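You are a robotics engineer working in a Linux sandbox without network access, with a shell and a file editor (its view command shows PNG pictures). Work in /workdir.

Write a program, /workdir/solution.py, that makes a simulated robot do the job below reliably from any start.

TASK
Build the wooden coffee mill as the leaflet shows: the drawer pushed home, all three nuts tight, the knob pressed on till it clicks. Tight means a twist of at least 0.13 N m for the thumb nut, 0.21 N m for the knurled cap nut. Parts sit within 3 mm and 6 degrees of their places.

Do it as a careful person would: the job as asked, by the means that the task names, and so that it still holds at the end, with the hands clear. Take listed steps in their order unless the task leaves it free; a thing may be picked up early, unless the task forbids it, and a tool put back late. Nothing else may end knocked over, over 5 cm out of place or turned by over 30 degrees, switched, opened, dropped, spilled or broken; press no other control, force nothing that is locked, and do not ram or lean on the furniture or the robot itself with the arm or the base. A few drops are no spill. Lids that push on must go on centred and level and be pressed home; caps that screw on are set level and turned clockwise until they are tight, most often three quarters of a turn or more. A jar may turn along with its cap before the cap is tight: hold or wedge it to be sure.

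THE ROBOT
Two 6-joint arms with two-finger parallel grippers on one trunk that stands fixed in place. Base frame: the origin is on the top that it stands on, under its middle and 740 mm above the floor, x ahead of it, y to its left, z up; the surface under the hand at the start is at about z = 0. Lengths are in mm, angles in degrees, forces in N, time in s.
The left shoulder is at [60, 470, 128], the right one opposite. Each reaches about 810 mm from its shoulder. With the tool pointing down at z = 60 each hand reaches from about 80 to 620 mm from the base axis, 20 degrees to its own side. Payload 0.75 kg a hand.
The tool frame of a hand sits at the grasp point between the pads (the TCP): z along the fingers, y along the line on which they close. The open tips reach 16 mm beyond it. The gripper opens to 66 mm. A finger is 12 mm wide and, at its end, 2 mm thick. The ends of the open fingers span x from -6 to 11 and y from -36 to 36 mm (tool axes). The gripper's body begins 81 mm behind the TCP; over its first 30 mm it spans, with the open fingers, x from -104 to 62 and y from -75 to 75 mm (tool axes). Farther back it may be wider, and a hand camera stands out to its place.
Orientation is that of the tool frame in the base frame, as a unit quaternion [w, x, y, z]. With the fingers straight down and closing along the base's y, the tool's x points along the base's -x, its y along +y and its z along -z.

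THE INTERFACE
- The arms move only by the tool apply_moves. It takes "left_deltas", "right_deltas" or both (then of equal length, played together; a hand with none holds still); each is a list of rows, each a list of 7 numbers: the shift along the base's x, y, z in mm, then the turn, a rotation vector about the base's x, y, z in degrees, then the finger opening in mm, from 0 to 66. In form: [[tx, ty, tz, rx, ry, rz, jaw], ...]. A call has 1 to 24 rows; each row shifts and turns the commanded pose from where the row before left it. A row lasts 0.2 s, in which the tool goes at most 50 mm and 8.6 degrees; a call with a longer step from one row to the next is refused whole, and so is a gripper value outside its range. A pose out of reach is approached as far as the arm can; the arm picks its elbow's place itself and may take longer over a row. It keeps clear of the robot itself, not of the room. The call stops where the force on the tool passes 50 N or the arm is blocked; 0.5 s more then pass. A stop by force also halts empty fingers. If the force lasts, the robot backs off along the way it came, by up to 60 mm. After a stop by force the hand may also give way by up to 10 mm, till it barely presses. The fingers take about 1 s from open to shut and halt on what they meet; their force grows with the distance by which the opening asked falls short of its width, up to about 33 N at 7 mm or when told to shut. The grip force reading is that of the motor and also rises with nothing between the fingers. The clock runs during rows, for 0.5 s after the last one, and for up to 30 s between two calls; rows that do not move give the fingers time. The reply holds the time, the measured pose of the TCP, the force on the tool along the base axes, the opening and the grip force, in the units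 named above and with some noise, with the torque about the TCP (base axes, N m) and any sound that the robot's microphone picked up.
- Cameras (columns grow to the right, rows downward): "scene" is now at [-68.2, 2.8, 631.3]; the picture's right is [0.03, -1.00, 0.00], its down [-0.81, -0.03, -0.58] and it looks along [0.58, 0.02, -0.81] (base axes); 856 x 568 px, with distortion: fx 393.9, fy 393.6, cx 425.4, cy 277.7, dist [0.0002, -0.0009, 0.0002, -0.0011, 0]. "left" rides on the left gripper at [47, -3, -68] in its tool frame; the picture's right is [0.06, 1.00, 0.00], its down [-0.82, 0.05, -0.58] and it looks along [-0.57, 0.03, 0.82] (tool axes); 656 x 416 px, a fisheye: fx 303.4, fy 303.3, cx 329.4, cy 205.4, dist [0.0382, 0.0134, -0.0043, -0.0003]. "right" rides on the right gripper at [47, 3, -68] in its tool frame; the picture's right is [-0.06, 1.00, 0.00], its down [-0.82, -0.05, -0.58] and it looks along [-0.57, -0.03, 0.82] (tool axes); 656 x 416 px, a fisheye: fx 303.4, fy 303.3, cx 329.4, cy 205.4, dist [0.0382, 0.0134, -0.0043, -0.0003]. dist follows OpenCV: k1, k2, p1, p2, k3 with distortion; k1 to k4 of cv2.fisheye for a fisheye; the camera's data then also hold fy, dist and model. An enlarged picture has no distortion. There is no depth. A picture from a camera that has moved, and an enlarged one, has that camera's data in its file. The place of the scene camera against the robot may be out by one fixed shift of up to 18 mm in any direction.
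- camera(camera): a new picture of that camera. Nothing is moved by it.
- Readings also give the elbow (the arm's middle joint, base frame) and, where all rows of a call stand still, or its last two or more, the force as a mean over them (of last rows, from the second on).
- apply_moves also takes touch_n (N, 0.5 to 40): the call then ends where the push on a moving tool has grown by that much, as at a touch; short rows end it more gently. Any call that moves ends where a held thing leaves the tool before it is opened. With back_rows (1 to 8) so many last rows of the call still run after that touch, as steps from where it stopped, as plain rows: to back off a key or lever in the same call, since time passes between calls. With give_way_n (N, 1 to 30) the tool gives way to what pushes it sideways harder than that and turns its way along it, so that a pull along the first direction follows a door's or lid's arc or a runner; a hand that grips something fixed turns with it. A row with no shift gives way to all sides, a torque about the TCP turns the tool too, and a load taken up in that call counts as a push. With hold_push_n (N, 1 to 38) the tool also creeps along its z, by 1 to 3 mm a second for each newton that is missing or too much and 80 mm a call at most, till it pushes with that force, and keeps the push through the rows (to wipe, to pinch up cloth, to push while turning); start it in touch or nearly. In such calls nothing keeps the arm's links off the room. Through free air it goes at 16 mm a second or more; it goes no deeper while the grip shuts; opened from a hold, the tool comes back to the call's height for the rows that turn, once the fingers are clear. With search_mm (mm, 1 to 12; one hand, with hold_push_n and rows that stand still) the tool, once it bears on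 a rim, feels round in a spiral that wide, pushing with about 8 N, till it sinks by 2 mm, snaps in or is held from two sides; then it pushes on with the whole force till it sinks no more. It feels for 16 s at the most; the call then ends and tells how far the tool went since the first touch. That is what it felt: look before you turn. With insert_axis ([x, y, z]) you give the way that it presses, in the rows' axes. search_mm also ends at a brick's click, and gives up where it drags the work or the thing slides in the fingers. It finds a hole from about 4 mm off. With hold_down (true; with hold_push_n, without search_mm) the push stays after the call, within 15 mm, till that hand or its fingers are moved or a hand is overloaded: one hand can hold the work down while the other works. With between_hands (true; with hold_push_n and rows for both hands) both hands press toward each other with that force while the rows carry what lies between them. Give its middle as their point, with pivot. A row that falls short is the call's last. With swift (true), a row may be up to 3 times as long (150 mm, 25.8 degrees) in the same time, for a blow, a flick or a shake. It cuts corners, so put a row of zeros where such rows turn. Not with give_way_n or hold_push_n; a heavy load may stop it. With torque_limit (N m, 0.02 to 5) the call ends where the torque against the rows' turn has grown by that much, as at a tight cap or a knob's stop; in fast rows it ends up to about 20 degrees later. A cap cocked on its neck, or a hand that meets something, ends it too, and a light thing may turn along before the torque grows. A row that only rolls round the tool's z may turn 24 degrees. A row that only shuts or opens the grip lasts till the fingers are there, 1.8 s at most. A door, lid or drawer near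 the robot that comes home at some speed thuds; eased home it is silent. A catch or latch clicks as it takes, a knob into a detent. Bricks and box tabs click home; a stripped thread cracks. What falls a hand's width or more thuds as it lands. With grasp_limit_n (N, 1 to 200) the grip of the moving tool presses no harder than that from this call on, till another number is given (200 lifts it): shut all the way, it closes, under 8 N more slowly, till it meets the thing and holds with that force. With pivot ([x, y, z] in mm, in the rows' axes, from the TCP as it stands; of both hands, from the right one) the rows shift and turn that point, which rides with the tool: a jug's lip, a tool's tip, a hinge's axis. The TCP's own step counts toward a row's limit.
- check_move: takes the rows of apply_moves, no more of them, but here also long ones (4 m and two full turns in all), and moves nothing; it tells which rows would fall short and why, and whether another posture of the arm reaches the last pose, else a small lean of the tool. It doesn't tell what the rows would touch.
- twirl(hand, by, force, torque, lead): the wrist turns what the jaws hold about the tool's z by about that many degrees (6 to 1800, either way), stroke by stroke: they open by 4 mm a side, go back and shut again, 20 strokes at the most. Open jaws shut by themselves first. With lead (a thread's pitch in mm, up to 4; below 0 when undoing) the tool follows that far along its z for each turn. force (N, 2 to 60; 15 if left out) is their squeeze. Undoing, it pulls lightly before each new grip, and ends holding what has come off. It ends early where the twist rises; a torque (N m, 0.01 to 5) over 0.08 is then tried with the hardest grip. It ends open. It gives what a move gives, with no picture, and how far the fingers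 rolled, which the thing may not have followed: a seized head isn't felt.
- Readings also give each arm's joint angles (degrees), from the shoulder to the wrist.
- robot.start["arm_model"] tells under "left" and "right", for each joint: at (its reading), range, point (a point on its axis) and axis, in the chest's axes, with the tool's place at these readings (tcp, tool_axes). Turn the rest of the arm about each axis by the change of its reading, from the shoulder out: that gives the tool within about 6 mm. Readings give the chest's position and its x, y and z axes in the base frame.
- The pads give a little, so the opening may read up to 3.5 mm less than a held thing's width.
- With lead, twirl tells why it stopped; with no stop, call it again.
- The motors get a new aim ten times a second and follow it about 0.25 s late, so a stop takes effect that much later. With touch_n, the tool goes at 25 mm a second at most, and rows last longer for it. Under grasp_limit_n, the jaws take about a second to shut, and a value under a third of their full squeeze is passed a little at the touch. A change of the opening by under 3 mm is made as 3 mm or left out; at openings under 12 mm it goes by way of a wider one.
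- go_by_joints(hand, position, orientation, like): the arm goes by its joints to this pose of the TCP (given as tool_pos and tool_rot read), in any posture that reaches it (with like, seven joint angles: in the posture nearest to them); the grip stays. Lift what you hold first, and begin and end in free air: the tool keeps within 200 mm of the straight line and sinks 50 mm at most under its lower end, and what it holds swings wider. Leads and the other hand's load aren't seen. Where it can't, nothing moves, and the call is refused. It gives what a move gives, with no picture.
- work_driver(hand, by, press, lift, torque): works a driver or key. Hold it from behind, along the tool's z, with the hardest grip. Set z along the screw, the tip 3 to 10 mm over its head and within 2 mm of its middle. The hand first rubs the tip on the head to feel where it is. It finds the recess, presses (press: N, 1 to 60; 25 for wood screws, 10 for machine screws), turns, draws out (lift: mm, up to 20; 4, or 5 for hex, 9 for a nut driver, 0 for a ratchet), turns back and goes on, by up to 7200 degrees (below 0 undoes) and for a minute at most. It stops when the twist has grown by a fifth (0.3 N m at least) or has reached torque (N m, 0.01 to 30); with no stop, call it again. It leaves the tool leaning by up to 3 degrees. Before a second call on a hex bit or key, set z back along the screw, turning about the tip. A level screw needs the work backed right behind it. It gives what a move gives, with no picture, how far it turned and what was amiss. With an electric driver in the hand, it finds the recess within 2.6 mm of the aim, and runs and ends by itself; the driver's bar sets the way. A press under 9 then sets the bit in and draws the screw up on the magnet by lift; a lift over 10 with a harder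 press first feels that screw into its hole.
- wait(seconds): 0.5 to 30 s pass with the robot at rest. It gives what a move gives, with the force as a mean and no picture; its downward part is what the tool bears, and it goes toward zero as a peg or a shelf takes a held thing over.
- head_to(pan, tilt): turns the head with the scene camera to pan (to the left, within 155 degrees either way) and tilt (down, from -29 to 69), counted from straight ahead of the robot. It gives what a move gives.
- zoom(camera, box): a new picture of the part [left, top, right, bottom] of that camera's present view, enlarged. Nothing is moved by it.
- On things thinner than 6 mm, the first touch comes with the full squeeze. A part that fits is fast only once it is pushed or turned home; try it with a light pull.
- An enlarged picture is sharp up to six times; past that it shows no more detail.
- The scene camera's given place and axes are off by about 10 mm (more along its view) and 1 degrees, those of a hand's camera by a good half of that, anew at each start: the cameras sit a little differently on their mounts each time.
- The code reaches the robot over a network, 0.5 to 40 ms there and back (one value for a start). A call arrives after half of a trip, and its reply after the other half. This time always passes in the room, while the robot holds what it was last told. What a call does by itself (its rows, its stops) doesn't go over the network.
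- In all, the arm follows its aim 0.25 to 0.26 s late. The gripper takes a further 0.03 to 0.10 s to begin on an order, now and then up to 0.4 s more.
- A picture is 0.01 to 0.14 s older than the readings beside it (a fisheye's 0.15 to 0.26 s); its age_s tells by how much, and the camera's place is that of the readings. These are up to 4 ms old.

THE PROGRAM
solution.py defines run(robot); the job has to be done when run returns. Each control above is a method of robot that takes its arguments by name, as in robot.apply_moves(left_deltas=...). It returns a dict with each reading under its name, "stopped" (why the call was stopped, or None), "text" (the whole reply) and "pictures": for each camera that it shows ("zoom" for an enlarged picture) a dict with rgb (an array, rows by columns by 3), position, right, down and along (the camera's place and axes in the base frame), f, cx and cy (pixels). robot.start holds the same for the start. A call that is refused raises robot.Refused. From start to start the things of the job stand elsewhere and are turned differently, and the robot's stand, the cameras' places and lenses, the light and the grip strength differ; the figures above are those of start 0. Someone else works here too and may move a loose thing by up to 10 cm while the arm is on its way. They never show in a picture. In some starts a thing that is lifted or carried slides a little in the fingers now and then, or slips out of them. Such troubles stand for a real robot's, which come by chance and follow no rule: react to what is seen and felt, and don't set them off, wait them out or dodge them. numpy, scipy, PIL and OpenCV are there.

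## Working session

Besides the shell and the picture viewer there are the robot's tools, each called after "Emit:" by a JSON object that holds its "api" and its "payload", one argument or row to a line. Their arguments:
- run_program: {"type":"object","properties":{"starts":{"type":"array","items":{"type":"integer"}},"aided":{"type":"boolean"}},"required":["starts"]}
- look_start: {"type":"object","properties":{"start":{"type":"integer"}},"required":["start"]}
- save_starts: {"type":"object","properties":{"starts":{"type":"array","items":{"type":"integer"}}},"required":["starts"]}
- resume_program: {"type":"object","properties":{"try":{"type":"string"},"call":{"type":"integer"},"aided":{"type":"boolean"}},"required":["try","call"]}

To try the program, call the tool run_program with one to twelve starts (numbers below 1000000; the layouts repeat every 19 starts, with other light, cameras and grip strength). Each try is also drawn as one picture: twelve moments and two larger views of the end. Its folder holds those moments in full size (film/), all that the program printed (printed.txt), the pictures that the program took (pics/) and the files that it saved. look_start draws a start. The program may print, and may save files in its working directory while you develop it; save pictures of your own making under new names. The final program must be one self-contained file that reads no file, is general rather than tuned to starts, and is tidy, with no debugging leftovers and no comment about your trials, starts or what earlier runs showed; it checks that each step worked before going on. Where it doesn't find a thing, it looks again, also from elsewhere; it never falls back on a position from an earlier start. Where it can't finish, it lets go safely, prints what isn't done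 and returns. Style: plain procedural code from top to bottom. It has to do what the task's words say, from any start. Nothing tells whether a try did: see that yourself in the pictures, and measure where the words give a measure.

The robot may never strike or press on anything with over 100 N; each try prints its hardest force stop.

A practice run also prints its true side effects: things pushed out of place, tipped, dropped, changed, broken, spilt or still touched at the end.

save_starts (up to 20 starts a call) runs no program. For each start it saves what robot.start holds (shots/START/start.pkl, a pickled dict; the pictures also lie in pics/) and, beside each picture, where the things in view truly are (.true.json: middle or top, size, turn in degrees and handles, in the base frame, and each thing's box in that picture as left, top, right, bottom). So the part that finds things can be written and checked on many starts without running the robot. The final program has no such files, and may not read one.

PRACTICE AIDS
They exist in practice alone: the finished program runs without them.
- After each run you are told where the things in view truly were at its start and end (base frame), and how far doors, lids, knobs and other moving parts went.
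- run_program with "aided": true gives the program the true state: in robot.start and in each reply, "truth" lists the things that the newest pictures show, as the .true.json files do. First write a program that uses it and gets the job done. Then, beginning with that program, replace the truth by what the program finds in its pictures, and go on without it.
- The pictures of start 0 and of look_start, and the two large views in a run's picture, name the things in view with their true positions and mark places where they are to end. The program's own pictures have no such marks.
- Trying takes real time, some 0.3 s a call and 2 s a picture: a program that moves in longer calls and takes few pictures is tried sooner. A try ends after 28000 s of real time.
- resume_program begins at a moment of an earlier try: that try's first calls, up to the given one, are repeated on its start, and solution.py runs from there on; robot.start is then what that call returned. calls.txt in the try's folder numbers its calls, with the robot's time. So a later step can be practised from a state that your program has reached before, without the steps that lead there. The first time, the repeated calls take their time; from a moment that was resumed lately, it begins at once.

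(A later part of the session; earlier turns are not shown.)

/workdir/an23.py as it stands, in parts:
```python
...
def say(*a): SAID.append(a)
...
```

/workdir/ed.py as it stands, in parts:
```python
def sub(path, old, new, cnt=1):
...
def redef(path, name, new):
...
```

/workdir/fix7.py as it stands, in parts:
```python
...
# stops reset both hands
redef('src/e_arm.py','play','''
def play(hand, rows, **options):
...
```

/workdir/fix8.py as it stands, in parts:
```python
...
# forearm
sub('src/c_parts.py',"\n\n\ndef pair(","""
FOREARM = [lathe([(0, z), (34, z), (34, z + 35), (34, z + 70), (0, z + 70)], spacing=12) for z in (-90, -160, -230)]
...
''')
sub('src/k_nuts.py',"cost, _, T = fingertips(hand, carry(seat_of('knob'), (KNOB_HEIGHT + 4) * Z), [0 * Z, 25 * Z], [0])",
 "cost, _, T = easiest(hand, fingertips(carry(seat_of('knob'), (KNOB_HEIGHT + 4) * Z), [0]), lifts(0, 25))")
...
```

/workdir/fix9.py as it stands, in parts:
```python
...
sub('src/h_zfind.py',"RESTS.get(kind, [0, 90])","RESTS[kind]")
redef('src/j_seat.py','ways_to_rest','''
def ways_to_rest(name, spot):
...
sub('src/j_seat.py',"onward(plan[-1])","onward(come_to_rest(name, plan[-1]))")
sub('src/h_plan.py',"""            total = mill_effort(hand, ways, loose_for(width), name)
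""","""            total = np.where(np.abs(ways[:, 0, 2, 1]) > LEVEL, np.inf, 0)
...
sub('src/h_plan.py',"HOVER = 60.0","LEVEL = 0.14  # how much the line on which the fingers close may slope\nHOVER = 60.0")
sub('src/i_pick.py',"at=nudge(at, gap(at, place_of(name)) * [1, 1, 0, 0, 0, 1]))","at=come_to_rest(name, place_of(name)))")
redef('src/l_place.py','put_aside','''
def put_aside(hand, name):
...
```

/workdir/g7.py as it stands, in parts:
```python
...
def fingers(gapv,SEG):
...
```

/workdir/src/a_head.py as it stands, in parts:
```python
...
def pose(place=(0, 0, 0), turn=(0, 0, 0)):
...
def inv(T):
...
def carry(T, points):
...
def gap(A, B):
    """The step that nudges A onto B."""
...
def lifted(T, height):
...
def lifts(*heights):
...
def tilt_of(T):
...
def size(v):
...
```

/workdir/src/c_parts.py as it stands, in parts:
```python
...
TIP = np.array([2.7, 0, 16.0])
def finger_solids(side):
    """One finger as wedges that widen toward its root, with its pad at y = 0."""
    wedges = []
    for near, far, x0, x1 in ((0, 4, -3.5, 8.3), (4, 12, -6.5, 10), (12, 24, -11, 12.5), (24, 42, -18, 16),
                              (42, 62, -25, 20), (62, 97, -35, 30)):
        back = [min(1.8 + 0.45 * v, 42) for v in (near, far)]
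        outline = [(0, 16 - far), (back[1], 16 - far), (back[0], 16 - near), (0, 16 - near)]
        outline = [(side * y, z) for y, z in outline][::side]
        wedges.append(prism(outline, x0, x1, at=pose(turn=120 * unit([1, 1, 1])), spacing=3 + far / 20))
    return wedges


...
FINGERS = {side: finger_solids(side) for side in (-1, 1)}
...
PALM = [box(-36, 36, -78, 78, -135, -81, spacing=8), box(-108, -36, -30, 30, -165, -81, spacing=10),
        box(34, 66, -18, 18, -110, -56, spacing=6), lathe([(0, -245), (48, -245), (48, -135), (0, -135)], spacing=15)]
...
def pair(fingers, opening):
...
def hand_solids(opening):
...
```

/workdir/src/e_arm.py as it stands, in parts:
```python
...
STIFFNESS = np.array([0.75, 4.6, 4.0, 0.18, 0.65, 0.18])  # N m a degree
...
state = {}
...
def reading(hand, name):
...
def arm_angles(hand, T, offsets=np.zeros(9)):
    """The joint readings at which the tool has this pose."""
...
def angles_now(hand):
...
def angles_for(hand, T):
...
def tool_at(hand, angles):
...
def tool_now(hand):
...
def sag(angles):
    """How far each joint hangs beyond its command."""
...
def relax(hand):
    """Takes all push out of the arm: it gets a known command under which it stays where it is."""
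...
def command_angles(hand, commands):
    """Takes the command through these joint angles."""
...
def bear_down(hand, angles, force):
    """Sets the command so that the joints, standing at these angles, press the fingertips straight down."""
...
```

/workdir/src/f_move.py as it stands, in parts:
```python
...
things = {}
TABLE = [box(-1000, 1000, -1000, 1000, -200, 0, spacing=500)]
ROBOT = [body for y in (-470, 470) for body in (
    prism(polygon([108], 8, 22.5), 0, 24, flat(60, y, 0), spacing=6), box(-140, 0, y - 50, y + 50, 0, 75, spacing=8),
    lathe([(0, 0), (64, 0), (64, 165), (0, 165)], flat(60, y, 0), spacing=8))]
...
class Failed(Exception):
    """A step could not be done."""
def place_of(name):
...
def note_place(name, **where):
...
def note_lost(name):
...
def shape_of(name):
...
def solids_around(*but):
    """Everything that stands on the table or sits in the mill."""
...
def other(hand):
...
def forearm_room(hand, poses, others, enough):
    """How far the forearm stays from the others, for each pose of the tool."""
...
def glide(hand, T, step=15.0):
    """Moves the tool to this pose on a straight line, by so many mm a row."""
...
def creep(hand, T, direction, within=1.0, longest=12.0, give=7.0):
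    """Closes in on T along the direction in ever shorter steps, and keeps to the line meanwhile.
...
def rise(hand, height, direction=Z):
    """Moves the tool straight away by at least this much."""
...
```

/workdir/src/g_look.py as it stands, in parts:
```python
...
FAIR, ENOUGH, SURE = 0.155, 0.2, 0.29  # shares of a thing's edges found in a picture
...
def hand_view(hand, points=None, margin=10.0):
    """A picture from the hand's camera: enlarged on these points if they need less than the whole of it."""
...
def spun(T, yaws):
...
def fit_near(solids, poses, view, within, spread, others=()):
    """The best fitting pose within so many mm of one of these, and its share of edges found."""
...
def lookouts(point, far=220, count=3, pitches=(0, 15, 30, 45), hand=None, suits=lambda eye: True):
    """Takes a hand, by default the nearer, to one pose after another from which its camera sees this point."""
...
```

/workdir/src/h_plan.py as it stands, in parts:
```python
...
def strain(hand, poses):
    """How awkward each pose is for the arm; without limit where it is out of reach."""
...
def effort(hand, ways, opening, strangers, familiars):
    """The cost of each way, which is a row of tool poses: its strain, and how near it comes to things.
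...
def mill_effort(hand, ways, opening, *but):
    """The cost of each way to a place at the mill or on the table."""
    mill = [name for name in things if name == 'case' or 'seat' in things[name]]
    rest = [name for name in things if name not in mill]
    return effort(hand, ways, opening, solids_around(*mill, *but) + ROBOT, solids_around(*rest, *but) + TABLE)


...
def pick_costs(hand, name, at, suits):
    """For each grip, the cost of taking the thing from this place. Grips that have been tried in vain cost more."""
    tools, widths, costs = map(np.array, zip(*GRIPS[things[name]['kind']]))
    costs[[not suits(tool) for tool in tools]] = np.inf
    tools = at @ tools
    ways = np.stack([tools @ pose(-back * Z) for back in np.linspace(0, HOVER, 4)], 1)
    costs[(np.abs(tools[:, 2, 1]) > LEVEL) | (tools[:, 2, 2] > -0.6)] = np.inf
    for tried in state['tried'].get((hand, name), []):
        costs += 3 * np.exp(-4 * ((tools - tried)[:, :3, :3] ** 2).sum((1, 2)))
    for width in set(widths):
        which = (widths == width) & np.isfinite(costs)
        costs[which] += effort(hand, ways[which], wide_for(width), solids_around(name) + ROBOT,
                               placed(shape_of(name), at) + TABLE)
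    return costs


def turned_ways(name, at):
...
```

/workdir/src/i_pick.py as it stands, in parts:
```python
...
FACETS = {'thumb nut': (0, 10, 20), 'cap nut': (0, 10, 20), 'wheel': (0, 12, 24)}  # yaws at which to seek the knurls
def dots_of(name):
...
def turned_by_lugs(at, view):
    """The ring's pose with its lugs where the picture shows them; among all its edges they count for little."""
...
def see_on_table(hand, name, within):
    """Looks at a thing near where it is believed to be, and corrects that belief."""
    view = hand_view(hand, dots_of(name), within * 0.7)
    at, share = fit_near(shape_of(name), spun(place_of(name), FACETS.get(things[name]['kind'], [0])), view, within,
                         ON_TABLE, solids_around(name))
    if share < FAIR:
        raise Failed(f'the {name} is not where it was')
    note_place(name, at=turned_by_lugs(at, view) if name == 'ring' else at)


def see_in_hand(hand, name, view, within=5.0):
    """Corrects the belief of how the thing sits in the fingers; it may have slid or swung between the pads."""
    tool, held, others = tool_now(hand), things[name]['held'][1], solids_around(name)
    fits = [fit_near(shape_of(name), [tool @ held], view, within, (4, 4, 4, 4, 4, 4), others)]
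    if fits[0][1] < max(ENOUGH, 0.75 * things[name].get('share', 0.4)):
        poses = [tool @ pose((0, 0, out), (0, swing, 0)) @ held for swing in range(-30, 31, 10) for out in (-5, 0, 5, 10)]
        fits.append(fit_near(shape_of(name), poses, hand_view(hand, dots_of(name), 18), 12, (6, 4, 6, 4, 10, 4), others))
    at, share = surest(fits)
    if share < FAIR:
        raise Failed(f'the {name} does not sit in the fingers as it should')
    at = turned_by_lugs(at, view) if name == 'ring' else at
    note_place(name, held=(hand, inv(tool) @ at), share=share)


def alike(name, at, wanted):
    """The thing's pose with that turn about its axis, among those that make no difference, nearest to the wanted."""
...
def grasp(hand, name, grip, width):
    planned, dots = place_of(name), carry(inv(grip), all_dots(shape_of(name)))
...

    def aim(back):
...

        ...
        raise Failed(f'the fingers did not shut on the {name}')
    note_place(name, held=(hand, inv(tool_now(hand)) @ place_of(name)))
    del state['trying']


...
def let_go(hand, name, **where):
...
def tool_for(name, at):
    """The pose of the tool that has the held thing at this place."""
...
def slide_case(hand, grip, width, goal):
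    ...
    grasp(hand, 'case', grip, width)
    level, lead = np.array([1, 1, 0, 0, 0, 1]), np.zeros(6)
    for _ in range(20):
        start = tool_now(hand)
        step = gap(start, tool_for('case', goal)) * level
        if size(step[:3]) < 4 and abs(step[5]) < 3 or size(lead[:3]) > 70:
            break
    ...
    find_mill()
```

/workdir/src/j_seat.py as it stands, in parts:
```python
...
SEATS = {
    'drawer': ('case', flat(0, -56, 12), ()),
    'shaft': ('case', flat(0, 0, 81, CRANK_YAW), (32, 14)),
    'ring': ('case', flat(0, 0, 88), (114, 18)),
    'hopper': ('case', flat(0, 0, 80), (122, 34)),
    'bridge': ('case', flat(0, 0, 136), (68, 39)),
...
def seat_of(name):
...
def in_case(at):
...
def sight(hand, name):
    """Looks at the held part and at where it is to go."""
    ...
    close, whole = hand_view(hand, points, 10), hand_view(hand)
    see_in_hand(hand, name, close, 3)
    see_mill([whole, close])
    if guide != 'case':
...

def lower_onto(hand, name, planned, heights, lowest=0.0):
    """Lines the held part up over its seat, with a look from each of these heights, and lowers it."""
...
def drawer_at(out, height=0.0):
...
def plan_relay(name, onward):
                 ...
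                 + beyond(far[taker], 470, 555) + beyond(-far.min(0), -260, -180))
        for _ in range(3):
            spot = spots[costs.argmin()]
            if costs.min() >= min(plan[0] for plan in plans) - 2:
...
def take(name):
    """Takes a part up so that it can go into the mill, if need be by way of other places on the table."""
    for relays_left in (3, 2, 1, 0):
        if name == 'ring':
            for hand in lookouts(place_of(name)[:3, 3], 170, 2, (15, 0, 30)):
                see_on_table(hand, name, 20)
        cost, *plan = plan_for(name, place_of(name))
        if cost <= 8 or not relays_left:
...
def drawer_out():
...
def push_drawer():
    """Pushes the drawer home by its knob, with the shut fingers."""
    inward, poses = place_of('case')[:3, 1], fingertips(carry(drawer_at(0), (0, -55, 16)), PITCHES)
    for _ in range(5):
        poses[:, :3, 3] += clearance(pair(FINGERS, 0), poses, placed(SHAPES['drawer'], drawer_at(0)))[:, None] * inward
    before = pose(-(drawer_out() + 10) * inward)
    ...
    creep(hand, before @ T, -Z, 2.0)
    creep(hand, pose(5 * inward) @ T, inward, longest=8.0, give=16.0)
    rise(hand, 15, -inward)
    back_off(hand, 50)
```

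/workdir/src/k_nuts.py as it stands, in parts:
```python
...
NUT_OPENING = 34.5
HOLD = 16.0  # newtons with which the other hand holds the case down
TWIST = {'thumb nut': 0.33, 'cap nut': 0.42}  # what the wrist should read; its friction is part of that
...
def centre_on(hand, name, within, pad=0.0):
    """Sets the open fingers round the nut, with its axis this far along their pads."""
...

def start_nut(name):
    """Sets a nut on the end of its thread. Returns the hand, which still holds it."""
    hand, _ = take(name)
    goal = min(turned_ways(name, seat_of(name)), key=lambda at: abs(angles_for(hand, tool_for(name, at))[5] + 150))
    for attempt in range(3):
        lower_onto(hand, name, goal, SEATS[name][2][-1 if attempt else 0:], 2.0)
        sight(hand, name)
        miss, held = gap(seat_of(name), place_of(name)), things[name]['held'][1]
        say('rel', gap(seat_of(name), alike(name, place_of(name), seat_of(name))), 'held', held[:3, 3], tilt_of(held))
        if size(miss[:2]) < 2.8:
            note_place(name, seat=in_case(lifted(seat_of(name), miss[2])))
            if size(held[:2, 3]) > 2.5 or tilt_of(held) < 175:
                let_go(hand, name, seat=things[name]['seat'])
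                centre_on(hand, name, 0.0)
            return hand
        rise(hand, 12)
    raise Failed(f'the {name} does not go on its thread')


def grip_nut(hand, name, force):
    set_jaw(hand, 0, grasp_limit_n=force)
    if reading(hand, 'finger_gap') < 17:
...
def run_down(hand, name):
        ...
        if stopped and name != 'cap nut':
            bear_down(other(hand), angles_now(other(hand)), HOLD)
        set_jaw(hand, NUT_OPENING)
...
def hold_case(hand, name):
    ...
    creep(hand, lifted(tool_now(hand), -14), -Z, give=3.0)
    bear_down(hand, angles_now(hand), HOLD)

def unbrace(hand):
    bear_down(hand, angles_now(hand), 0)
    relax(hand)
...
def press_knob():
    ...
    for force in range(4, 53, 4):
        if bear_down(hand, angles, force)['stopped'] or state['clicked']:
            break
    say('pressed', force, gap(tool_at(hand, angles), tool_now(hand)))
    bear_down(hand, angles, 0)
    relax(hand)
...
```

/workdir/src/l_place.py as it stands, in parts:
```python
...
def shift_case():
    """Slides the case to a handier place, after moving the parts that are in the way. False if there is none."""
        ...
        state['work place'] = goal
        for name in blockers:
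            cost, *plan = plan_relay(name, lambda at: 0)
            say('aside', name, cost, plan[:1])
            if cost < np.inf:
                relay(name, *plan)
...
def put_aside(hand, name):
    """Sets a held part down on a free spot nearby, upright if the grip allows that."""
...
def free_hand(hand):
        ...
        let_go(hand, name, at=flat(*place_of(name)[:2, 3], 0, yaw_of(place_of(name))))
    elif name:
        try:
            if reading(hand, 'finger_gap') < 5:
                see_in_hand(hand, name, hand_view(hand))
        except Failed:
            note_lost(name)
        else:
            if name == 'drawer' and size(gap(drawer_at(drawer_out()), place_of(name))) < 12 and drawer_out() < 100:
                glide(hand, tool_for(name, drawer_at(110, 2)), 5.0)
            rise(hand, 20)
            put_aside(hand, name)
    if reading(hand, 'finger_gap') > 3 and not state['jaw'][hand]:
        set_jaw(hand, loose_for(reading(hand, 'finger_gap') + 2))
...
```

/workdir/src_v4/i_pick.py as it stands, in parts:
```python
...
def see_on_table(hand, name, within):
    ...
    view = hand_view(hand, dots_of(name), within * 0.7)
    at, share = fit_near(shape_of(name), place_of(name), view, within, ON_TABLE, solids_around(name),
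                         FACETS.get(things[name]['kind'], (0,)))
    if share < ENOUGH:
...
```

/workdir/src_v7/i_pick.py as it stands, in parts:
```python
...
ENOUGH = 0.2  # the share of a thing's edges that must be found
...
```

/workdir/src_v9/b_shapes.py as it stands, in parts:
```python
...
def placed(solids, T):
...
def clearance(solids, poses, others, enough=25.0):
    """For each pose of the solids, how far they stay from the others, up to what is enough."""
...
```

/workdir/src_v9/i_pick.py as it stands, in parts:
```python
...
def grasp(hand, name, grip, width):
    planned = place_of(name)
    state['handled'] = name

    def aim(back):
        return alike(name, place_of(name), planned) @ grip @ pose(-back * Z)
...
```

```bash
cd /workdir && cp -r src src_v10
cat ed.py; cat > fix10.py <<'E'
from ed import *
sub('src/c_parts.py',"""(24, 42, -18, 16),
                              (42, 62, -25, 20), (62, 97, -35, 30)):""","""(24, 42, -18, 16),
                              (42, 55, -23, 19), (55, 62, -25, 25), (62, 97, -35, 28)):""")
redef('src/h_plan.py','effort','''def effort(hand, ways, opening, strangers, familiars, nearest):
    """The cost of each way, which is a row of tool poses: its strain, and how near it comes to things.

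    The fingers are meant to come close to the familiars, but not nearer than the nearest.
    """
    cost = strain(hand, ways).max(1)
    good = np.flatnonzero(np.isfinite(cost))
    if len(good):
        poses = ways[good].reshape(-1, 4, 4)
        _, first, again = np.unique(np.round(poses.reshape(-1, 16), 1) + 0.0, True, True, axis=0)
        poses = poses[first]
        room = np.minimum.reduce([clearance(hand_solids(opening), poses, strangers + ROBOT, 16.0),
                                  (clearance(pair(FINGERS, opening), poses, familiars, 5.0) - nearest + 1) * 4,
                                  clearance(PALM, poses, familiars, 16.0), clearance(PALM, poses, ROBOT, 32.0) - 16,
                                  forearm_room(hand, poses, strangers + familiars + ROBOT, 16.0)])
        room = room[again.ravel()].reshape(len(good), -1).min(1)
        cost[good] += np.where(room > 4, (np.maximum(16 - room, 0) / 5) ** 2, np.inf)
    return cost
''')
sub('src/h_plan.py',"solids_around(*mill, *but) + ROBOT, solids_around(*rest, *but) + TABLE)","solids_around(*mill, *but), solids_around(*rest, *but) + TABLE, 1.0)")
sub('src/h_plan.py',"""solids_around(name) + ROBOT,
                               placed(shape_of(name), at) + TABLE)""","""solids_around(name),
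                               placed(shape_of(name), at) + TABLE, -1.0)""")
redef('src/i_pick.py','see_in_hand','''def see_in_hand(hand, name, view, within=5.0):
    """Corrects the belief of how a thing sits in the fingers, where it may slide or swing. False if it isn't seen."""
    tool, others, yaws = tool_now(hand), solids_around(name), FACETS.get(things[name]['kind'], [0])
    at, share = fit_near(shape_of(name), spun(place_of(name), yaws), view, within, (4, 4, 4, 4, 4, 4), others)
    if share < 0.75 * max(things[name].get('share', 0.4), 0.33):
        poses = [T for swing in range(-40, 41, 10) for out in (-5, 0, 5, 10)
                 for T in spun(tool @ pose((0, 0, out), (0, swing, 0)) @ state['gripped'], yaws)]
        moved = fit_near(shape_of(name), poses, hand_view(hand, dots_of(name), 18), 12, (6, 4, 6, 4, 10, 4), others)
        if moved[1] > 1.15 * max(share, ENOUGH):
            at, share = moved
    if share > FAIR:
        note_place(name, held=(hand, inv(tool) @ (turned_by_lugs(at, view) if name == 'ring' else at)), share=share)
    return share > FAIR
''')
sub('src/i_pick.py',"""    note_place(name, held=(hand, inv(tool_now(hand)) @ place_of(name)))
""","""    state['gripped'] = inv(tool_now(hand)) @ place_of(name)
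    note_place(name, held=(hand, state['gripped']))
""")
sub('src/j_seat.py',"""    see_in_hand(hand, name, close, 3)
""","""    if not see_in_hand(hand, name, close, 3):
        raise Failed(f'the {name} does not sit in the fingers as it should')
""")
sub('src/l_place.py',"""    elif name:
        try:
            if reading(hand, 'finger_gap') < 5:
                see_in_hand(hand, name, hand_view(hand))
        except Failed:
            note_lost(name)
        else:
            if name == 'drawer' and size(gap(drawer_at(drawer_out()), place_of(name))) < 12 and drawer_out() < 100:
                glide(hand, tool_for(name, drawer_at(110, 2)), 5.0)
            rise(hand, 20)
            put_aside(hand, name)
""","""    elif name and reading(hand, 'finger_gap') < 5 and not see_in_hand(hand, name, hand_view(hand)):
        note_lost(name)
    elif name:
        if name == 'drawer' and size(gap(drawer_at(drawer_out()), place_of(name))) < 12 and drawer_out() < 100:
            glide(hand, tool_for(name, drawer_at(110, 2)), 5.0)
        rise(hand, 20)
        put_aside(hand, name)
""")
sub('src/i_pick.py',"""    level, lead = np.array([1, 1, 0, 0, 0, 1]), np.zeros(6)
""","""    level, lead, firm = np.array([1, 1, 0, 0, 0, 1]), np.zeros(6), reading(hand, 'finger_gap')
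""")
sub('src/i_pick.py',"or size(lead[:3]) > 70:","or size(lead[:3]) > 70 or reading(hand, 'finger_gap') < firm - 2.5:")
sub('src/l_place.py',"""    for _ in range(3):
        if not shift_case():""","""    for _ in range(5):
        if not shift_case():""")
redef('src/k_nuts.py','start_nut','''def start_nut(name):
    """Sets a nut on the end of its thread, where it sinks by a few mm. Returns the hand, which is still round it."""
    hand, _ = take(name)
    for wrist in (-150, -70, 10, -110):
        goals = turned_ways(name, seat_of(name))
        tools = tool_for(name, goals)
        costs = np.minimum(mill_effort(hand, np.array(lifts(5)) @ tools[:, None], NUT_OPENING), 50)
        lower_onto(hand, name, goals[np.argmin(costs + np.abs(angles_for(hand, tools)[:, 5] - wrist) / 10)],
                   SEATS[name][2], 2.0)
        sight(hand, name)
        miss, held = gap(seat_of(name), place_of(name)), things[name]['held'][1]
        say('rel', gap(seat_of(name), alike(name, place_of(name), seat_of(name))), 'held', held[:3, 3], tilt_of(held))
        if size(miss[:2]) < 2.4 and miss[2] < 7.8:
            note_place(name, seat=in_case(lifted(seat_of(name), miss[2])))
            if size(held[:2, 3]) > 2.5 or tilt_of(held) < 175:
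                let_go(hand, name, seat=things[name]['seat'])
                centre_on(hand, name, 0.0)
            return hand
        rise(hand, 20)
    raise Failed(f'the {name} does not go on its thread')
''')
redef('src/e_arm.py','bear_down','''def press(hand, angles, force):
    """Sets the command so that the joints, standing at these angles, press the fingertips with this force vector."""
    tips = carry(tool_at(hand, angles + np.vstack([np.zeros(6), 0.1 * np.eye(6)])), [TIP])[:, 0]
    torques = np.degrees((tips[1:] - tips[0]) @ force) / 100
    start = arm_angles(hand, state['command'][hand])
    return command_angles(hand, np.linspace(start, angles - sag(angles) + torques / STIFFNESS, 4)[1:])
''')
sub('src/k_nuts.py',"bear_down(other(hand), angles_now(other(hand)), HOLD)","press(other(hand), angles_now(other(hand)), HOLD)")
sub('src/k_nuts.py',"bear_down(hand, angles_now(hand), HOLD)","press(hand, angles_now(hand), HOLD)")
sub('src/k_nuts.py',"HOLD = 16.0  # newtons with","HOLD = -16.0 * Z  # the force with")
sub('src/k_nuts.py',"bear_down(hand, angles_now(hand), 0)","press(hand, angles_now(hand), 0 * Z)")
sub('src/k_nuts.py',"bear_down(hand, angles, force)","press(hand, angles, -force * Z)")
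sub('src/k_nuts.py',"bear_down(hand, angles, 0)","press(hand, angles, 0 * Z)")
sub('src/j_seat.py',"""    creep(hand, pose(5 * inward) @ T, inward, longest=8.0, give=16.0)
""","""    for lift in (1, 3, -1, 2):
        if creep(hand, pose(5 * inward) @ T, inward, longest=8.0, give=16.0) < 12:
            break
        say('JAM', lift)
        press(hand, angles_now(hand), 6 * inward + lift * Z)
        relax(hand)
""")
sub('src/j_seat.py','"""Pushes the drawer home by its knob, with the shut fingers."""','"""Pushes the drawer home by its knob, with the shut fingers. Where it wedges, the push changes its slope."""')
sub('src/j_seat.py',"""        if name == 'ring':
            for hand in lookouts(place_of(name)[:3, 3], 170, 2, (15, 0, 30)):
                see_on_table(hand, name, 20)
""","""        if name == 'ring':
            see_lugs()
""")
sub('src/i_pick.py',"def see_in_hand(",'''def see_lugs():
    """The ring's lugs show only from close by, and its grip depends on them."""
    for hand in lookouts(place_of('ring')[:3, 3], 170, 2, (15, 0, 30)):
        see_on_table(hand, 'ring', 20)


def see_in_hand(''')
sub('src/i_pick.py',"""    view = hand_view(hand, dots_of(name), within * 0.7)
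""","""    state['handled'] = name
    view = hand_view(hand, dots_of(name), within * 0.7)
""")
sub('src/l_place.py',"""        for name in blockers:
""","""        for name in blockers:
            if name == 'ring':
                see_lugs()
""")
E
python3 fix10.py && grep -n bear_down src/*; (python3 an23.py 0 1 2 3 4 5 6 7 8 > o1.txt 2>&1 &  python3 an23.py 9 10 11 12 13 14 15 16 17 18 > o2.txt 2>&1; wait; cat o1.txt o2.txt)
```

```text
def sub(path, old, new, cnt=1):
    path='/workdir/'+path; s=open(path).read(); assert old in s,(path,old); open(path,'w').write(s.replace(old,new,cnt))
def redef(path, name, new):
    import re
    path='/workdir/'+path; s=open(path).read(); a=s.index(f'def {name}('); m=re.search(r'\n\n\n(?=\S)',s[a:]); b=a+m.start() if m else len(s.rstrip('\n'))
    open(path,'w').write(s[:a]+new.strip('\n')+s[b:] if new else s[:a]+s[b+3:])
0 12s [538. 420.] slide [-212.   24.  -30.] 1.4| P0.0/0|thumb nut 1 inf R3.7 H3.4|thumb nut 2 inf R1.4 H9.6| H6.3|knob 7.6
1 17s [518. 460.] aside bridge 3.9|aside wheel 0.5|slide [-106.    7.   45.] 3.7| P0.3/15| H3.4|thumb nut 2 inf R6.5 H4.2| H6.3|knob 10.5 R5.4
2 17s [437. 623.] aside collar 0.5|slide [-53. 101.  90.] 6.1| P0.0/0| H3.7| H3.5|crank 11.1 R3.7|cap nut inf R2.4 H6.3|knob 8.7 R4.2
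3 18s [442. 555.] aside wheel 1.6|aside crank 1.3|slide [-33.  35.  90.] 4.7| P0.0/0| H3.7| H4.7|cap nut inf R13.4 H6.3|knob 6.0
4 13s [547. 432.] aside knob 0.4|slide [ -88. -158.   45.] 5.4| P0.2/0|thumb nut 1 inf R1.5 H6.3|thumb nut 2 inf R6.2 H3.7| H6.3
5 14s [451. 536.] slide [-43.  23.  90.] 4.5| P0.1/0| H3.7| H5.5|cap nut inf R10.4 H6.3|knob 6.6
6 11s [445. 629.] slide [ 5. 26. 60.] 0.9| P0.0/0|thumb nut 1 inf R1.9 H3.5| H4.2|wheel 7.6|cap nut inf R0.9 H6.3|knob 6.9
7 12s [565. 454.] aside cap nut 1.1|slide [-95. -16.  30.] 3.1| P0.0/0|ring 7.2| H3.4|thumb nut 2 inf R5.8 H3.5| H6.3|knob 7.1
8 17s [307. 635.] aside knob 2.6|slide [80. 34. -0.] 4.7| P0.0/0|hopper 13.2 R5.4|bridge 7.3| H9.3|thumb nut 2 inf R1.9 H3.5| H6.3|knob 7.3
9 18s [514. 456.] aside crank 1.3|aside knob 0.4|slide [-212.  -81.  -90.] 5.9|drawer inf R3.6 P0.0/0|thumb nut 1 inf R5.5 H3.4| H3.5| H6.3|knob 10.5 R4.6
10 13s [511. 453.] slide [-28.  17. -15.] 0.7| P0.0/0|thumb nut 1 inf R4.5 H3.4| H3.4| H6.3|knob 7.6
11 17s [442. 529.] aside knob 2.2|slide [-39.  -1. -15.] 0.6|drawer inf R5.0 P0.0/0| H4.2|thumb nut 2 inf R1.4 H5.1|cap nut inf R6.7 H6.3
12 18s [446. 532.] slide [-60.   4.  75.] 1.8| P0.1/0|thumb nut 1 inf R1.8 H3.4| H6.0|cap nut inf R7.9 H6.3
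13 10s [670. 409.] aside wheel 0.6|slide [-36. -14. -15.] 0.6| P0.0/0|thumb nut 1 inf R0.4 H6.2| H3.4| H6.3|knob 7.3
14 22s [432. 558.] aside wheel 1.6|slide [ 0.  0. 75.] 0.6| P0.0/0|thumb nut 1 inf R1.4 H3.7| H5.6|cap nut inf R6.5 H6.3|knob 10.3 R5.0
15 22s [536. 451.] aside ring 1.5|aside collar 0.3|slide [-24.   1.  30.] 1.3| P0.2/0|thumb nut 1 inf R1.4 H6.2|thumb nut 2 inf R9.5 H3.7| H6.3|knob 10.4 R5.3
16 19s [493. 464.] aside cap nut 0.3|slide [-205.  -58.  -75.] 4.7| P0.0/0|thumb nut 1 inf R2.9 H3.5|thumb nut 2 inf R0.9 H3.5| H6.3|knob 8.8 R3.8
17 12s [523. 434.] aside crank 0.4|slide [-195.  -20.   15.] 4.2| P0.0/0|thumb nut 1 inf R2.8 H3.4| H3.5| H6.3
18 19s [425. 637.] slide [  0. 110.  60.] 6.5| P0.0/0| H3.5| H4.2|crank inf R2.2|cap nut inf R0.7 H6.3|knob 8.0 R4.1
```

```bash
cd /workdir && cat build.sh && cat exp/debug.py exp/full.py && wc -l src/* && ./build.sh exp/debug.py exp/full.py && python3 chk.py; df -h . | tail -1; du -sh runs
```

```text
#!/bin/bash
# build.sh [extra files] : library + experiment -> solution.py
cd /workdir
python3 - "$@" <<'P'
import sys,glob
fs=[f for f in sorted(glob.glob('src/*.py'))]
open('solution.py','w').write('\n\n\n'.join(open(f).read().strip('\n') for f in fs+sys.argv[1:])+'\n')
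P
python3 -c "import ast;ast.parse(open('/workdir/solution.py').read())" && wc -l solution.py
import pickle,time,copy
from PIL import Image
np.set_printoptions(precision=2,suppress=True,linewidth=200)
DBG=dict(n=0,views=[],t0=time.time(),calls=[],truth={})
LOG=open('log.txt','w')
def say(*a): _print(f"[{DBG['n']}]",*a,file=LOG,flush=True)
_print=print
def print(*a): say('PRINT',*a); _print(f"[{DBG['n']}]",*a)
_ask=ask
def ask(control,**k):
    t=time.time(); r=_ask(control,**k); DBG['n']+=1; DBG.setdefault('times',[]).append((DBG['n'],control,time.time()-t,r.get('clock')))
    for t in r.get('truth',[]) if isinstance(r.get('truth'),list) else []: DBG['truth'][t['name']]=t; DBG['truths']=[u for u in DBG.get('truths',[]) if u['name']!=t['name'] or t['name']=='thumb nut' and size(np.subtract(u['centre'],t['centre']))>15]+[t]
    DBG['calls'].append((DBG['n'],control,k,{a:b for a,b in r.items() if a not in('pictures','text','truth')}))
    if 'left_tool_pos' in r and control!='camera': DBG['lastmove']=DBG['n']-DBG.get('skew',0)
    if r['stopped']: say('STOPPED',control,r['stopped'])
    extra=[l for l in r['text'].split('\n') if l.split(':')[0] not in robot_keys()]
    if extra and control not in('zoom','camera'): say('TEXT',' | '.join(extra)[:400])
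    return r
def robot_keys(): return {'clock','chest position','chest axes','head pan, tilt',''}|{f'{h}_{k}' for h in HANDS for k in('tool_pos','tool_rot','ft_force','ft_torque','finger_gap','grip_force','joint angles','elbow','mean force')}|{f"{h} joints allow a turn about the tool's z of" for h in HANDS}
def keep(v,hand):
    if 'n' in v: return v
    v['n']=DBG['n']; v['hand']=hand; hand=hand if hand in HANDS else 'left'
    DBG['views'].append(dict({k:v[k] for k in('at','f','centre','fisheye','n','hand')},jpg=cv2.imencode('.jpg',v['rgb'],[1,97,cv2.IMWRITE_JPEG_SAMPLING_FACTOR,cv2.IMWRITE_JPEG_SAMPLING_FACTOR_444])[1],q=angles_now(hand),tool=tool_now(hand),gap=reading(hand,'finger_gap'),things=copy.deepcopy(things),fits=[]))
    return v
_hand_view=hand_view
def hand_view(hand,*a,**k): return keep(_hand_view(hand,*a,**k),hand)
_zoom_in=zoom_in
def zoom_in(w,*a,**k): return keep(_zoom_in(w,*a,**k),w['camera'])
_fit_among=fit_among
def fit_among(solids,T,view,*a,**k):
    r=_fit_among(solids,T,view,*a,**k); kind=next((n for n,s in SHAPES.items() if s[0] is solids[0]),'mix')
    for v in DBG['views'][-3:]:
        if view.get('n')==v['n']: v['fits'].append((kind,r[0],r[1],T[0]))
    return r
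_fit_near=fit_near
def fit_near(solids,T,view,*a,**k):
    t=time.time(); r=_fit_near(solids,T,view,*a,**k); T=T[0]; kind=next((n for n,s in SHAPES.items() if s is solids),'mix')
    say('fit',kind,'share %.2f'%r[1],'moved',gap(T,r[0]),'%.1fs'%(time.time()-t))
    for v in DBG['views'][-3:]:
        if view.get('n')==v['n']: v['fits'].append((kind,r[0],r[1],T))
    return r
def dump():
    pickle.dump(dict(views=DBG['views'],calls=DBG['calls'],times=DBG.get('times'),things=things,state={k:v for k,v in state.items() if k not in('robot','reading','lens','scene')}),open('log.pkl','wb'))
    print('real time',round(time.time()-DBG['t0']),{c:(sum(t[1]==c for t in DBG['times']),round(sum(t[2] for t in DBG['times'] if t[1]==c))) for c in {t[1] for t in DBG.get('times',[])}},'began',time.strftime('%X',time.gmtime(DBG['t0'])))
TRUE={'mill case':'case','burr shaft':'shaft','ring burr':'ring','mill hopper':'hopper','bearing bridge':'bridge','nylon collar':'collar','notched wheel':'wheel','mill crank':'crank','mill drawer':'drawer','thumb nut':'thumb nut','knurled cap nut':'cap nut','crank knob':'knob','shaft block':'block','leaflet':'leaflet'}
def from_truth(truth):
    z0=next(t['foot_top_z'][0] for t in truth if t['name']=='mill case'); out={}
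    for t in truth:
        kind=TRUE[t['name']]; name=kind
        if kind=='thumb nut': name='thumb nut 2' if 'thumb nut 1' in out else 'thumb nut 1'
        d=all_dots(SHAPES[kind]); mid=(d.min(0)+d.max(0))/2
        T=flat(*(np.array(t['centre'])-[0,0,z0]),t['yaw'])
        if kind in('thumb nut','cap nut'): T=T@flat(0,0,0,12)
        if kind=='wheel': T=T@flat(0,0,0,-4)
        if kind=='knob': T=T@pose(turn=(0,-82,0))
        if kind=='block' and t['tilt']==90: T=T@pose(turn=(90,0,0))
        out[name]=dict(kind=kind,at=T@pose(-mid))
    return out
def begin(robot):
    state.update(robot=robot,reading=robot.start); learn_arms(robot.start)
    things.update(from_truth(robot.start['truth']))
    for hand in HANDS: calibrate_mount(hand,robot.start['pictures'][hand]); say(hand,'mount',state['mount'][hand][:3,3])
    for hand in HANDS: relax(hand)
def checkpoint(tag=''):
    pickle.dump(dict(things=things,state={k:v for k,v in state.items() if k not in('robot','reading')}),open(f'cp{DBG["n"]}.pkl','wb')); say('CHECKPOINT',tag,'resume at',DBG.get('lastmove'),round(state['reading']['clock'],1))
def restore(robot,run,n,call=None):
    import glob
    d=pickle.load(open(f'/workdir/runs/{run}/cp{n}.pkl','rb')); things.update(d['things']); state.update(d['state'],robot=robot,reading=robot.start); DBG['n']=call or n; state.setdefault('slack',{h:np.zeros(6) for h in HANDS})
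_play=play
def play(hand,rows,**k):
    a=tool_now(hand); r=_play(hand,rows,**k)
    if DBG.get('verbose',True): say('  move',hand,len(rows),'cmd',np.sum(rows,0)[:3],'got',gap(a,tool_now(hand))[:3],'at',tool_now(hand)[:3,3],'F',np.array(reading(hand,'ft_force')),'gap',reading(hand,'finger_gap'),k or '')
    return r
_roll=roll
def roll(hand,angle,*a,**k):
    v=DBG.get('verbose',True); DBG['verbose']=False; r=_roll(hand,angle,*a,**k); DBG['verbose']=v
    say('  roll',round(angle),'q',angles_now(hand),'at',tool_now(hand)[:3,3],'F',reading(hand,'ft_force'),'T',reading(hand,'ft_torque'),reading(hand,'finger_gap'),reading(hand,'grip_force')); return r
def truth_find(name):
    T=from_truth(list(DBG['truth'].values())) if 'nut' not in name or 'cap' in name else None
    r=ask('camera',camera='scene'); T=from_truth(r['truth']+([] if any(t['name']=='mill case' for t in r['truth']) else [DBG['truth']['mill case']]))
    c=[t['at'] for t in T.values() if t['kind']==things[name]['kind']]
    if c: note_place(name,at=min(c,key=lambda at:size(at[:3,3]-place_of(name)[:3,3]))); say('truth_find',name,place_of(name)[:3,3])
def again(f,*a):
    for k in range(3):
        try: return f(*a)
        except Failed as e:
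            say('FAILED',e)
            if 'is not where' not in str(e) or 'case' in str(e): raise
            for h in HANDS: park(h)
            truth_find(str(e)[4:].split(' is not')[0])
_fit_at=fit_at
def fit_at(view,kind,spot,*a):
    r=_fit_at(view,kind,spot,*a); say('FIT_AT',view['camera'],kind,spot[:2],'%.2f'%r[0],r[1][:3,3],round(tilt_of(r[1]))); return r
_run=run
def run(robot):
  try: _run(robot)
  except Exception:
    import traceback; print(traceback.format_exc()[-700:])
  finally: checkpoint(); dump()
_survey=survey
def survey():
    _survey()
    if 'mill case' not in DBG['truth']: return
    TR=from_truth(DBG['truths']); K=TR['case']['at']@inv(place_of('case')); out=[]
    for n,t in things.items():
        if 'at' not in t: out.append(n+' MISSING'); continue
        mid=all_dots(shape_of(n)).mean(0); e=min([size(carry(v['at'],mid)-carry(t['at'],mid)) for v in TR.values() if v['kind']==t['kind']] or [-1])
        if e>6: out.append(f'{n} {e:.0f}')
    print('survey off:',out,'case',gap(TR['case']['at'],place_of('case'))[[0,1,5]],round(time.time()-DBG['t0']),'s')
    82 src/a_head.py
   183 src/b_shapes.py
    98 src/c_parts.py
   140 src/d_fit.py
   175 src/e_arm.py
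   186 src/f_move.py
   183 src/g_look.py
   132 src/h_plan.py
   121 src/h_spots.py
   261 src/h_zfind.py
   128 src/i_pick.py
   334 src/j_seat.py
   277 src/k_nuts.py
   151 src/l_place.py
  2451 total
2585 solution.py
unused ['finger_solids', 'finger_screen', 'Image', 'begin', 'restore', 'again']
/dev/vda        252G   24G   58G  30% /
23G	runs
```

```bash
cd /workdir && cat src/l_place.py
```

```text
# ---------------------------------------------------------------- the whole job

def shift_case():
    """Slides the case to a handier place, after moving the parts that are in the way. False if there is none."""
    for goal, blockers in work_places():
        state['work place'] = goal
        for name in blockers:
            if name == 'ring':
                see_lugs()
            cost, *plan = plan_relay(name, lambda at: 0)
            say('aside', name, cost, plan[:1])
            if cost < np.inf:
                relay(name, *plan)
        now = place_of('case')
        step = gap(now, goal)
        if size(step[[0, 1, 5]]) < 2:
            break
        backs = lifts(25) + [nudge(now, share * step) @ inv(goal) for share in np.linspace(0, 1, 9)]
        cost, *plan = best_grip('case', now, goal[None], backs)
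        say('slide', goal[:2, 3], yaw_of(goal), 'from', place_of('case')[:2, 3], yaw_of(place_of('case')), cost, plan[:1])
        if cost < np.inf:
            slide_case(*plan)
            say('slid', gap(goal, place_of('case')), 'pitch', 180 - tilt_of(plan[1]))
            return True
    return False


def place_case():
    for _ in range(5):
        if not shift_case():
            break
    state['work place'] = place_of('case')


def do_step(name):
    begun = 'seat' in things[name]
    if name in ('drawer', 'shaft') and not begun:
        place_case()
    if name == 'drawer':
        if not begun:
            put_drawer()
        push_drawer()
    elif name == 'knob':
        if not begun:
            put_knob()
        if not state['clicked']:
            press_knob()
        turn_crank(CRANK_YAW, 2.5)
    elif name in FASTENED:
        screw_on(name)
    elif not begun:
        slide_on(name)
    check_seat(name)


def put_aside(hand, name):
    """Sets a held part down on a free spot nearby, upright if the grip allows that."""
    at, kind = place_of(name), things[name]['kind']
    spots, costs = free_spots(name)
    costs += np.linalg.norm(spots - at[:3, 3], axis=1) / 300 + beyond(from_shoulders(spots)[HANDS.index(hand)], 450, 600)
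    costs += beyond(-from_shoulders(spots).min(0), -260, -180)
    goals = on_spot(kind, [pointing(0 * Z, yaw, pitch) @ things[name]['held'][1]
                           for yaw in ROUND for pitch in range(-60, 61, 2)], spots[costs.argmin()])
    tilts = np.array([tilt_of(T) for T in goals])
    costs = tilts / 15 + np.abs(tilts[:, None] - RESTS[kind]).min(1) / (0.5 if kind == 'shaft' else 4)
    ways = np.array(lifts(3)) @ tool_for(name, goals)[:, None]
    costs += np.minimum(mill_effort(hand, ways, loose_for(reading(hand, 'finger_gap'))), 500)
    set_down(hand, name, goals[costs.argmin()])


def free_hand(hand):
    """Empties the hand safely, and takes it out of the way."""
    name = held_by(hand)
    if name == 'case':
        let_go(hand, name, at=flat(*place_of(name)[:2, 3], 0, yaw_of(place_of(name))))
    elif name and reading(hand, 'finger_gap') < 5 and not see_in_hand(hand, name, hand_view(hand)):
        note_lost(name)
    elif name:
        if name == 'drawer' and size(gap(drawer_at(drawer_out()), place_of(name))) < 12 and drawer_out() < 100:
            glide(hand, tool_for(name, drawer_at(110, 2)), 5.0)
        rise(hand, 20)
        put_aside(hand, name)
    if reading(hand, 'finger_gap') > 3 and not state['jaw'][hand]:
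        set_jaw(hand, loose_for(reading(hand, 'finger_gap') + 2))
    if clearance(hand_solids(opening_of(hand)), tool_now(hand)[None], solids_around() + TABLE)[0] < 20:
        back_off(hand, 50)


def recover(name):
    """After a mishap: frees the hands, and finds out where the mill and the part in question are now."""
    for hand in HANDS:
        free_hand(hand)
    if 'trying' in state:
        key, tool = state.pop('trying')
        state['tried'].setdefault(key, []).append(tool)
    find_mill()
    if 'crank' in state['done']:
        see_crank()
    part = state.get('handled', name)
    if part == 'case':
        return
    near = things[part]['near'] if missing([part]) else place_of(part)[:3, 3]
    if 'at' in things[part]:
        try:
            for hand in lookouts(near, 220, 1):
                return see_on_table(hand, part, 15)
        except Failed:
            pass
    note_place(part, near=near)
    by_seat = part == name and size((near - seat_of(part)[:3, 3])[:2]) < 120 and near[2] > seat_of(part)[2, 3] - 6
    at = look_at_seat(part) if by_seat else None
    if at is None:
        search([part], near * [1, 1, 0])
    else:
        note_place(part, seat=in_case(at))


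def run(robot):
    state.update(robot=robot, reading=robot.start, head=np.eye(4), clicked=False, done=[], tried={})
    learn_arms(robot.start)
    try:
        survey()
        checkpoint('surveyed')
        build()
    except (Failed, robot.Refused) as trouble:
        print(f'Stopped: {trouble}. Not done:', ', '.join(name for name in SEATS if name not in state['done']))
    for hand in HANDS:
        try:
            free_hand(hand)
            park(hand)
        except (Failed, robot.Refused) as trouble:
            print(f'The {hand} hand is not clear: {trouble}')


def build():
    for name in SEATS:
        attempt = 0
        while name not in state['done']:
            try:
                if attempt:
                    recover(name)
                do_step(name)
                state['done'].append(name)
                state.pop('handled', None)
                checkpoint(name)
            except Failed as trouble:
                attempt += 1
                if attempt == 8:
                    raise
                print(f'Trying again, as {trouble}.')
                checkpoint('failed')
```

```bash
cd /workdir && ls runs | head -80 | tr '\n' ' '; for d in runs/0[0-2]* runs/03[0-3]*; do rm -rf $d/pics; done; du -sh runs
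```

```text
001_start0 003_start0 004_start0 005_start1 006_start3 007_start3 008_start2 009_start2 010_start2 011_start2 012_start2 013_start2 014_start2 015_start2 016_start2 017_start2 018_start2 019_start2 020_start2 020_start3 020_start4 022_start10 022_start16 022_start17 022_start3 022_start5 022_start7 023_start2 024_start2 025_start10 026_start10 027_start10 028_start10 029_start0 029_start1 029_start2 029_start3 029_start4 029_start5 029_start6 029_start7 029_start8 029_start9 030_start13 030_start8 031_start0 031_start14 031_start2 031_start4 032_start1 032_start11 032_start12 032_start13 032_start14 032_start3 032_start4 032_start5 032_start6 032_start7 032_start8 032_start9 033_start14 034_start1 034_start10 034_start11 034_start14 034_start15 034_start16 034_start17 034_start18 034_start4 034_start5 034_start6 034_start9 23G	runs
```

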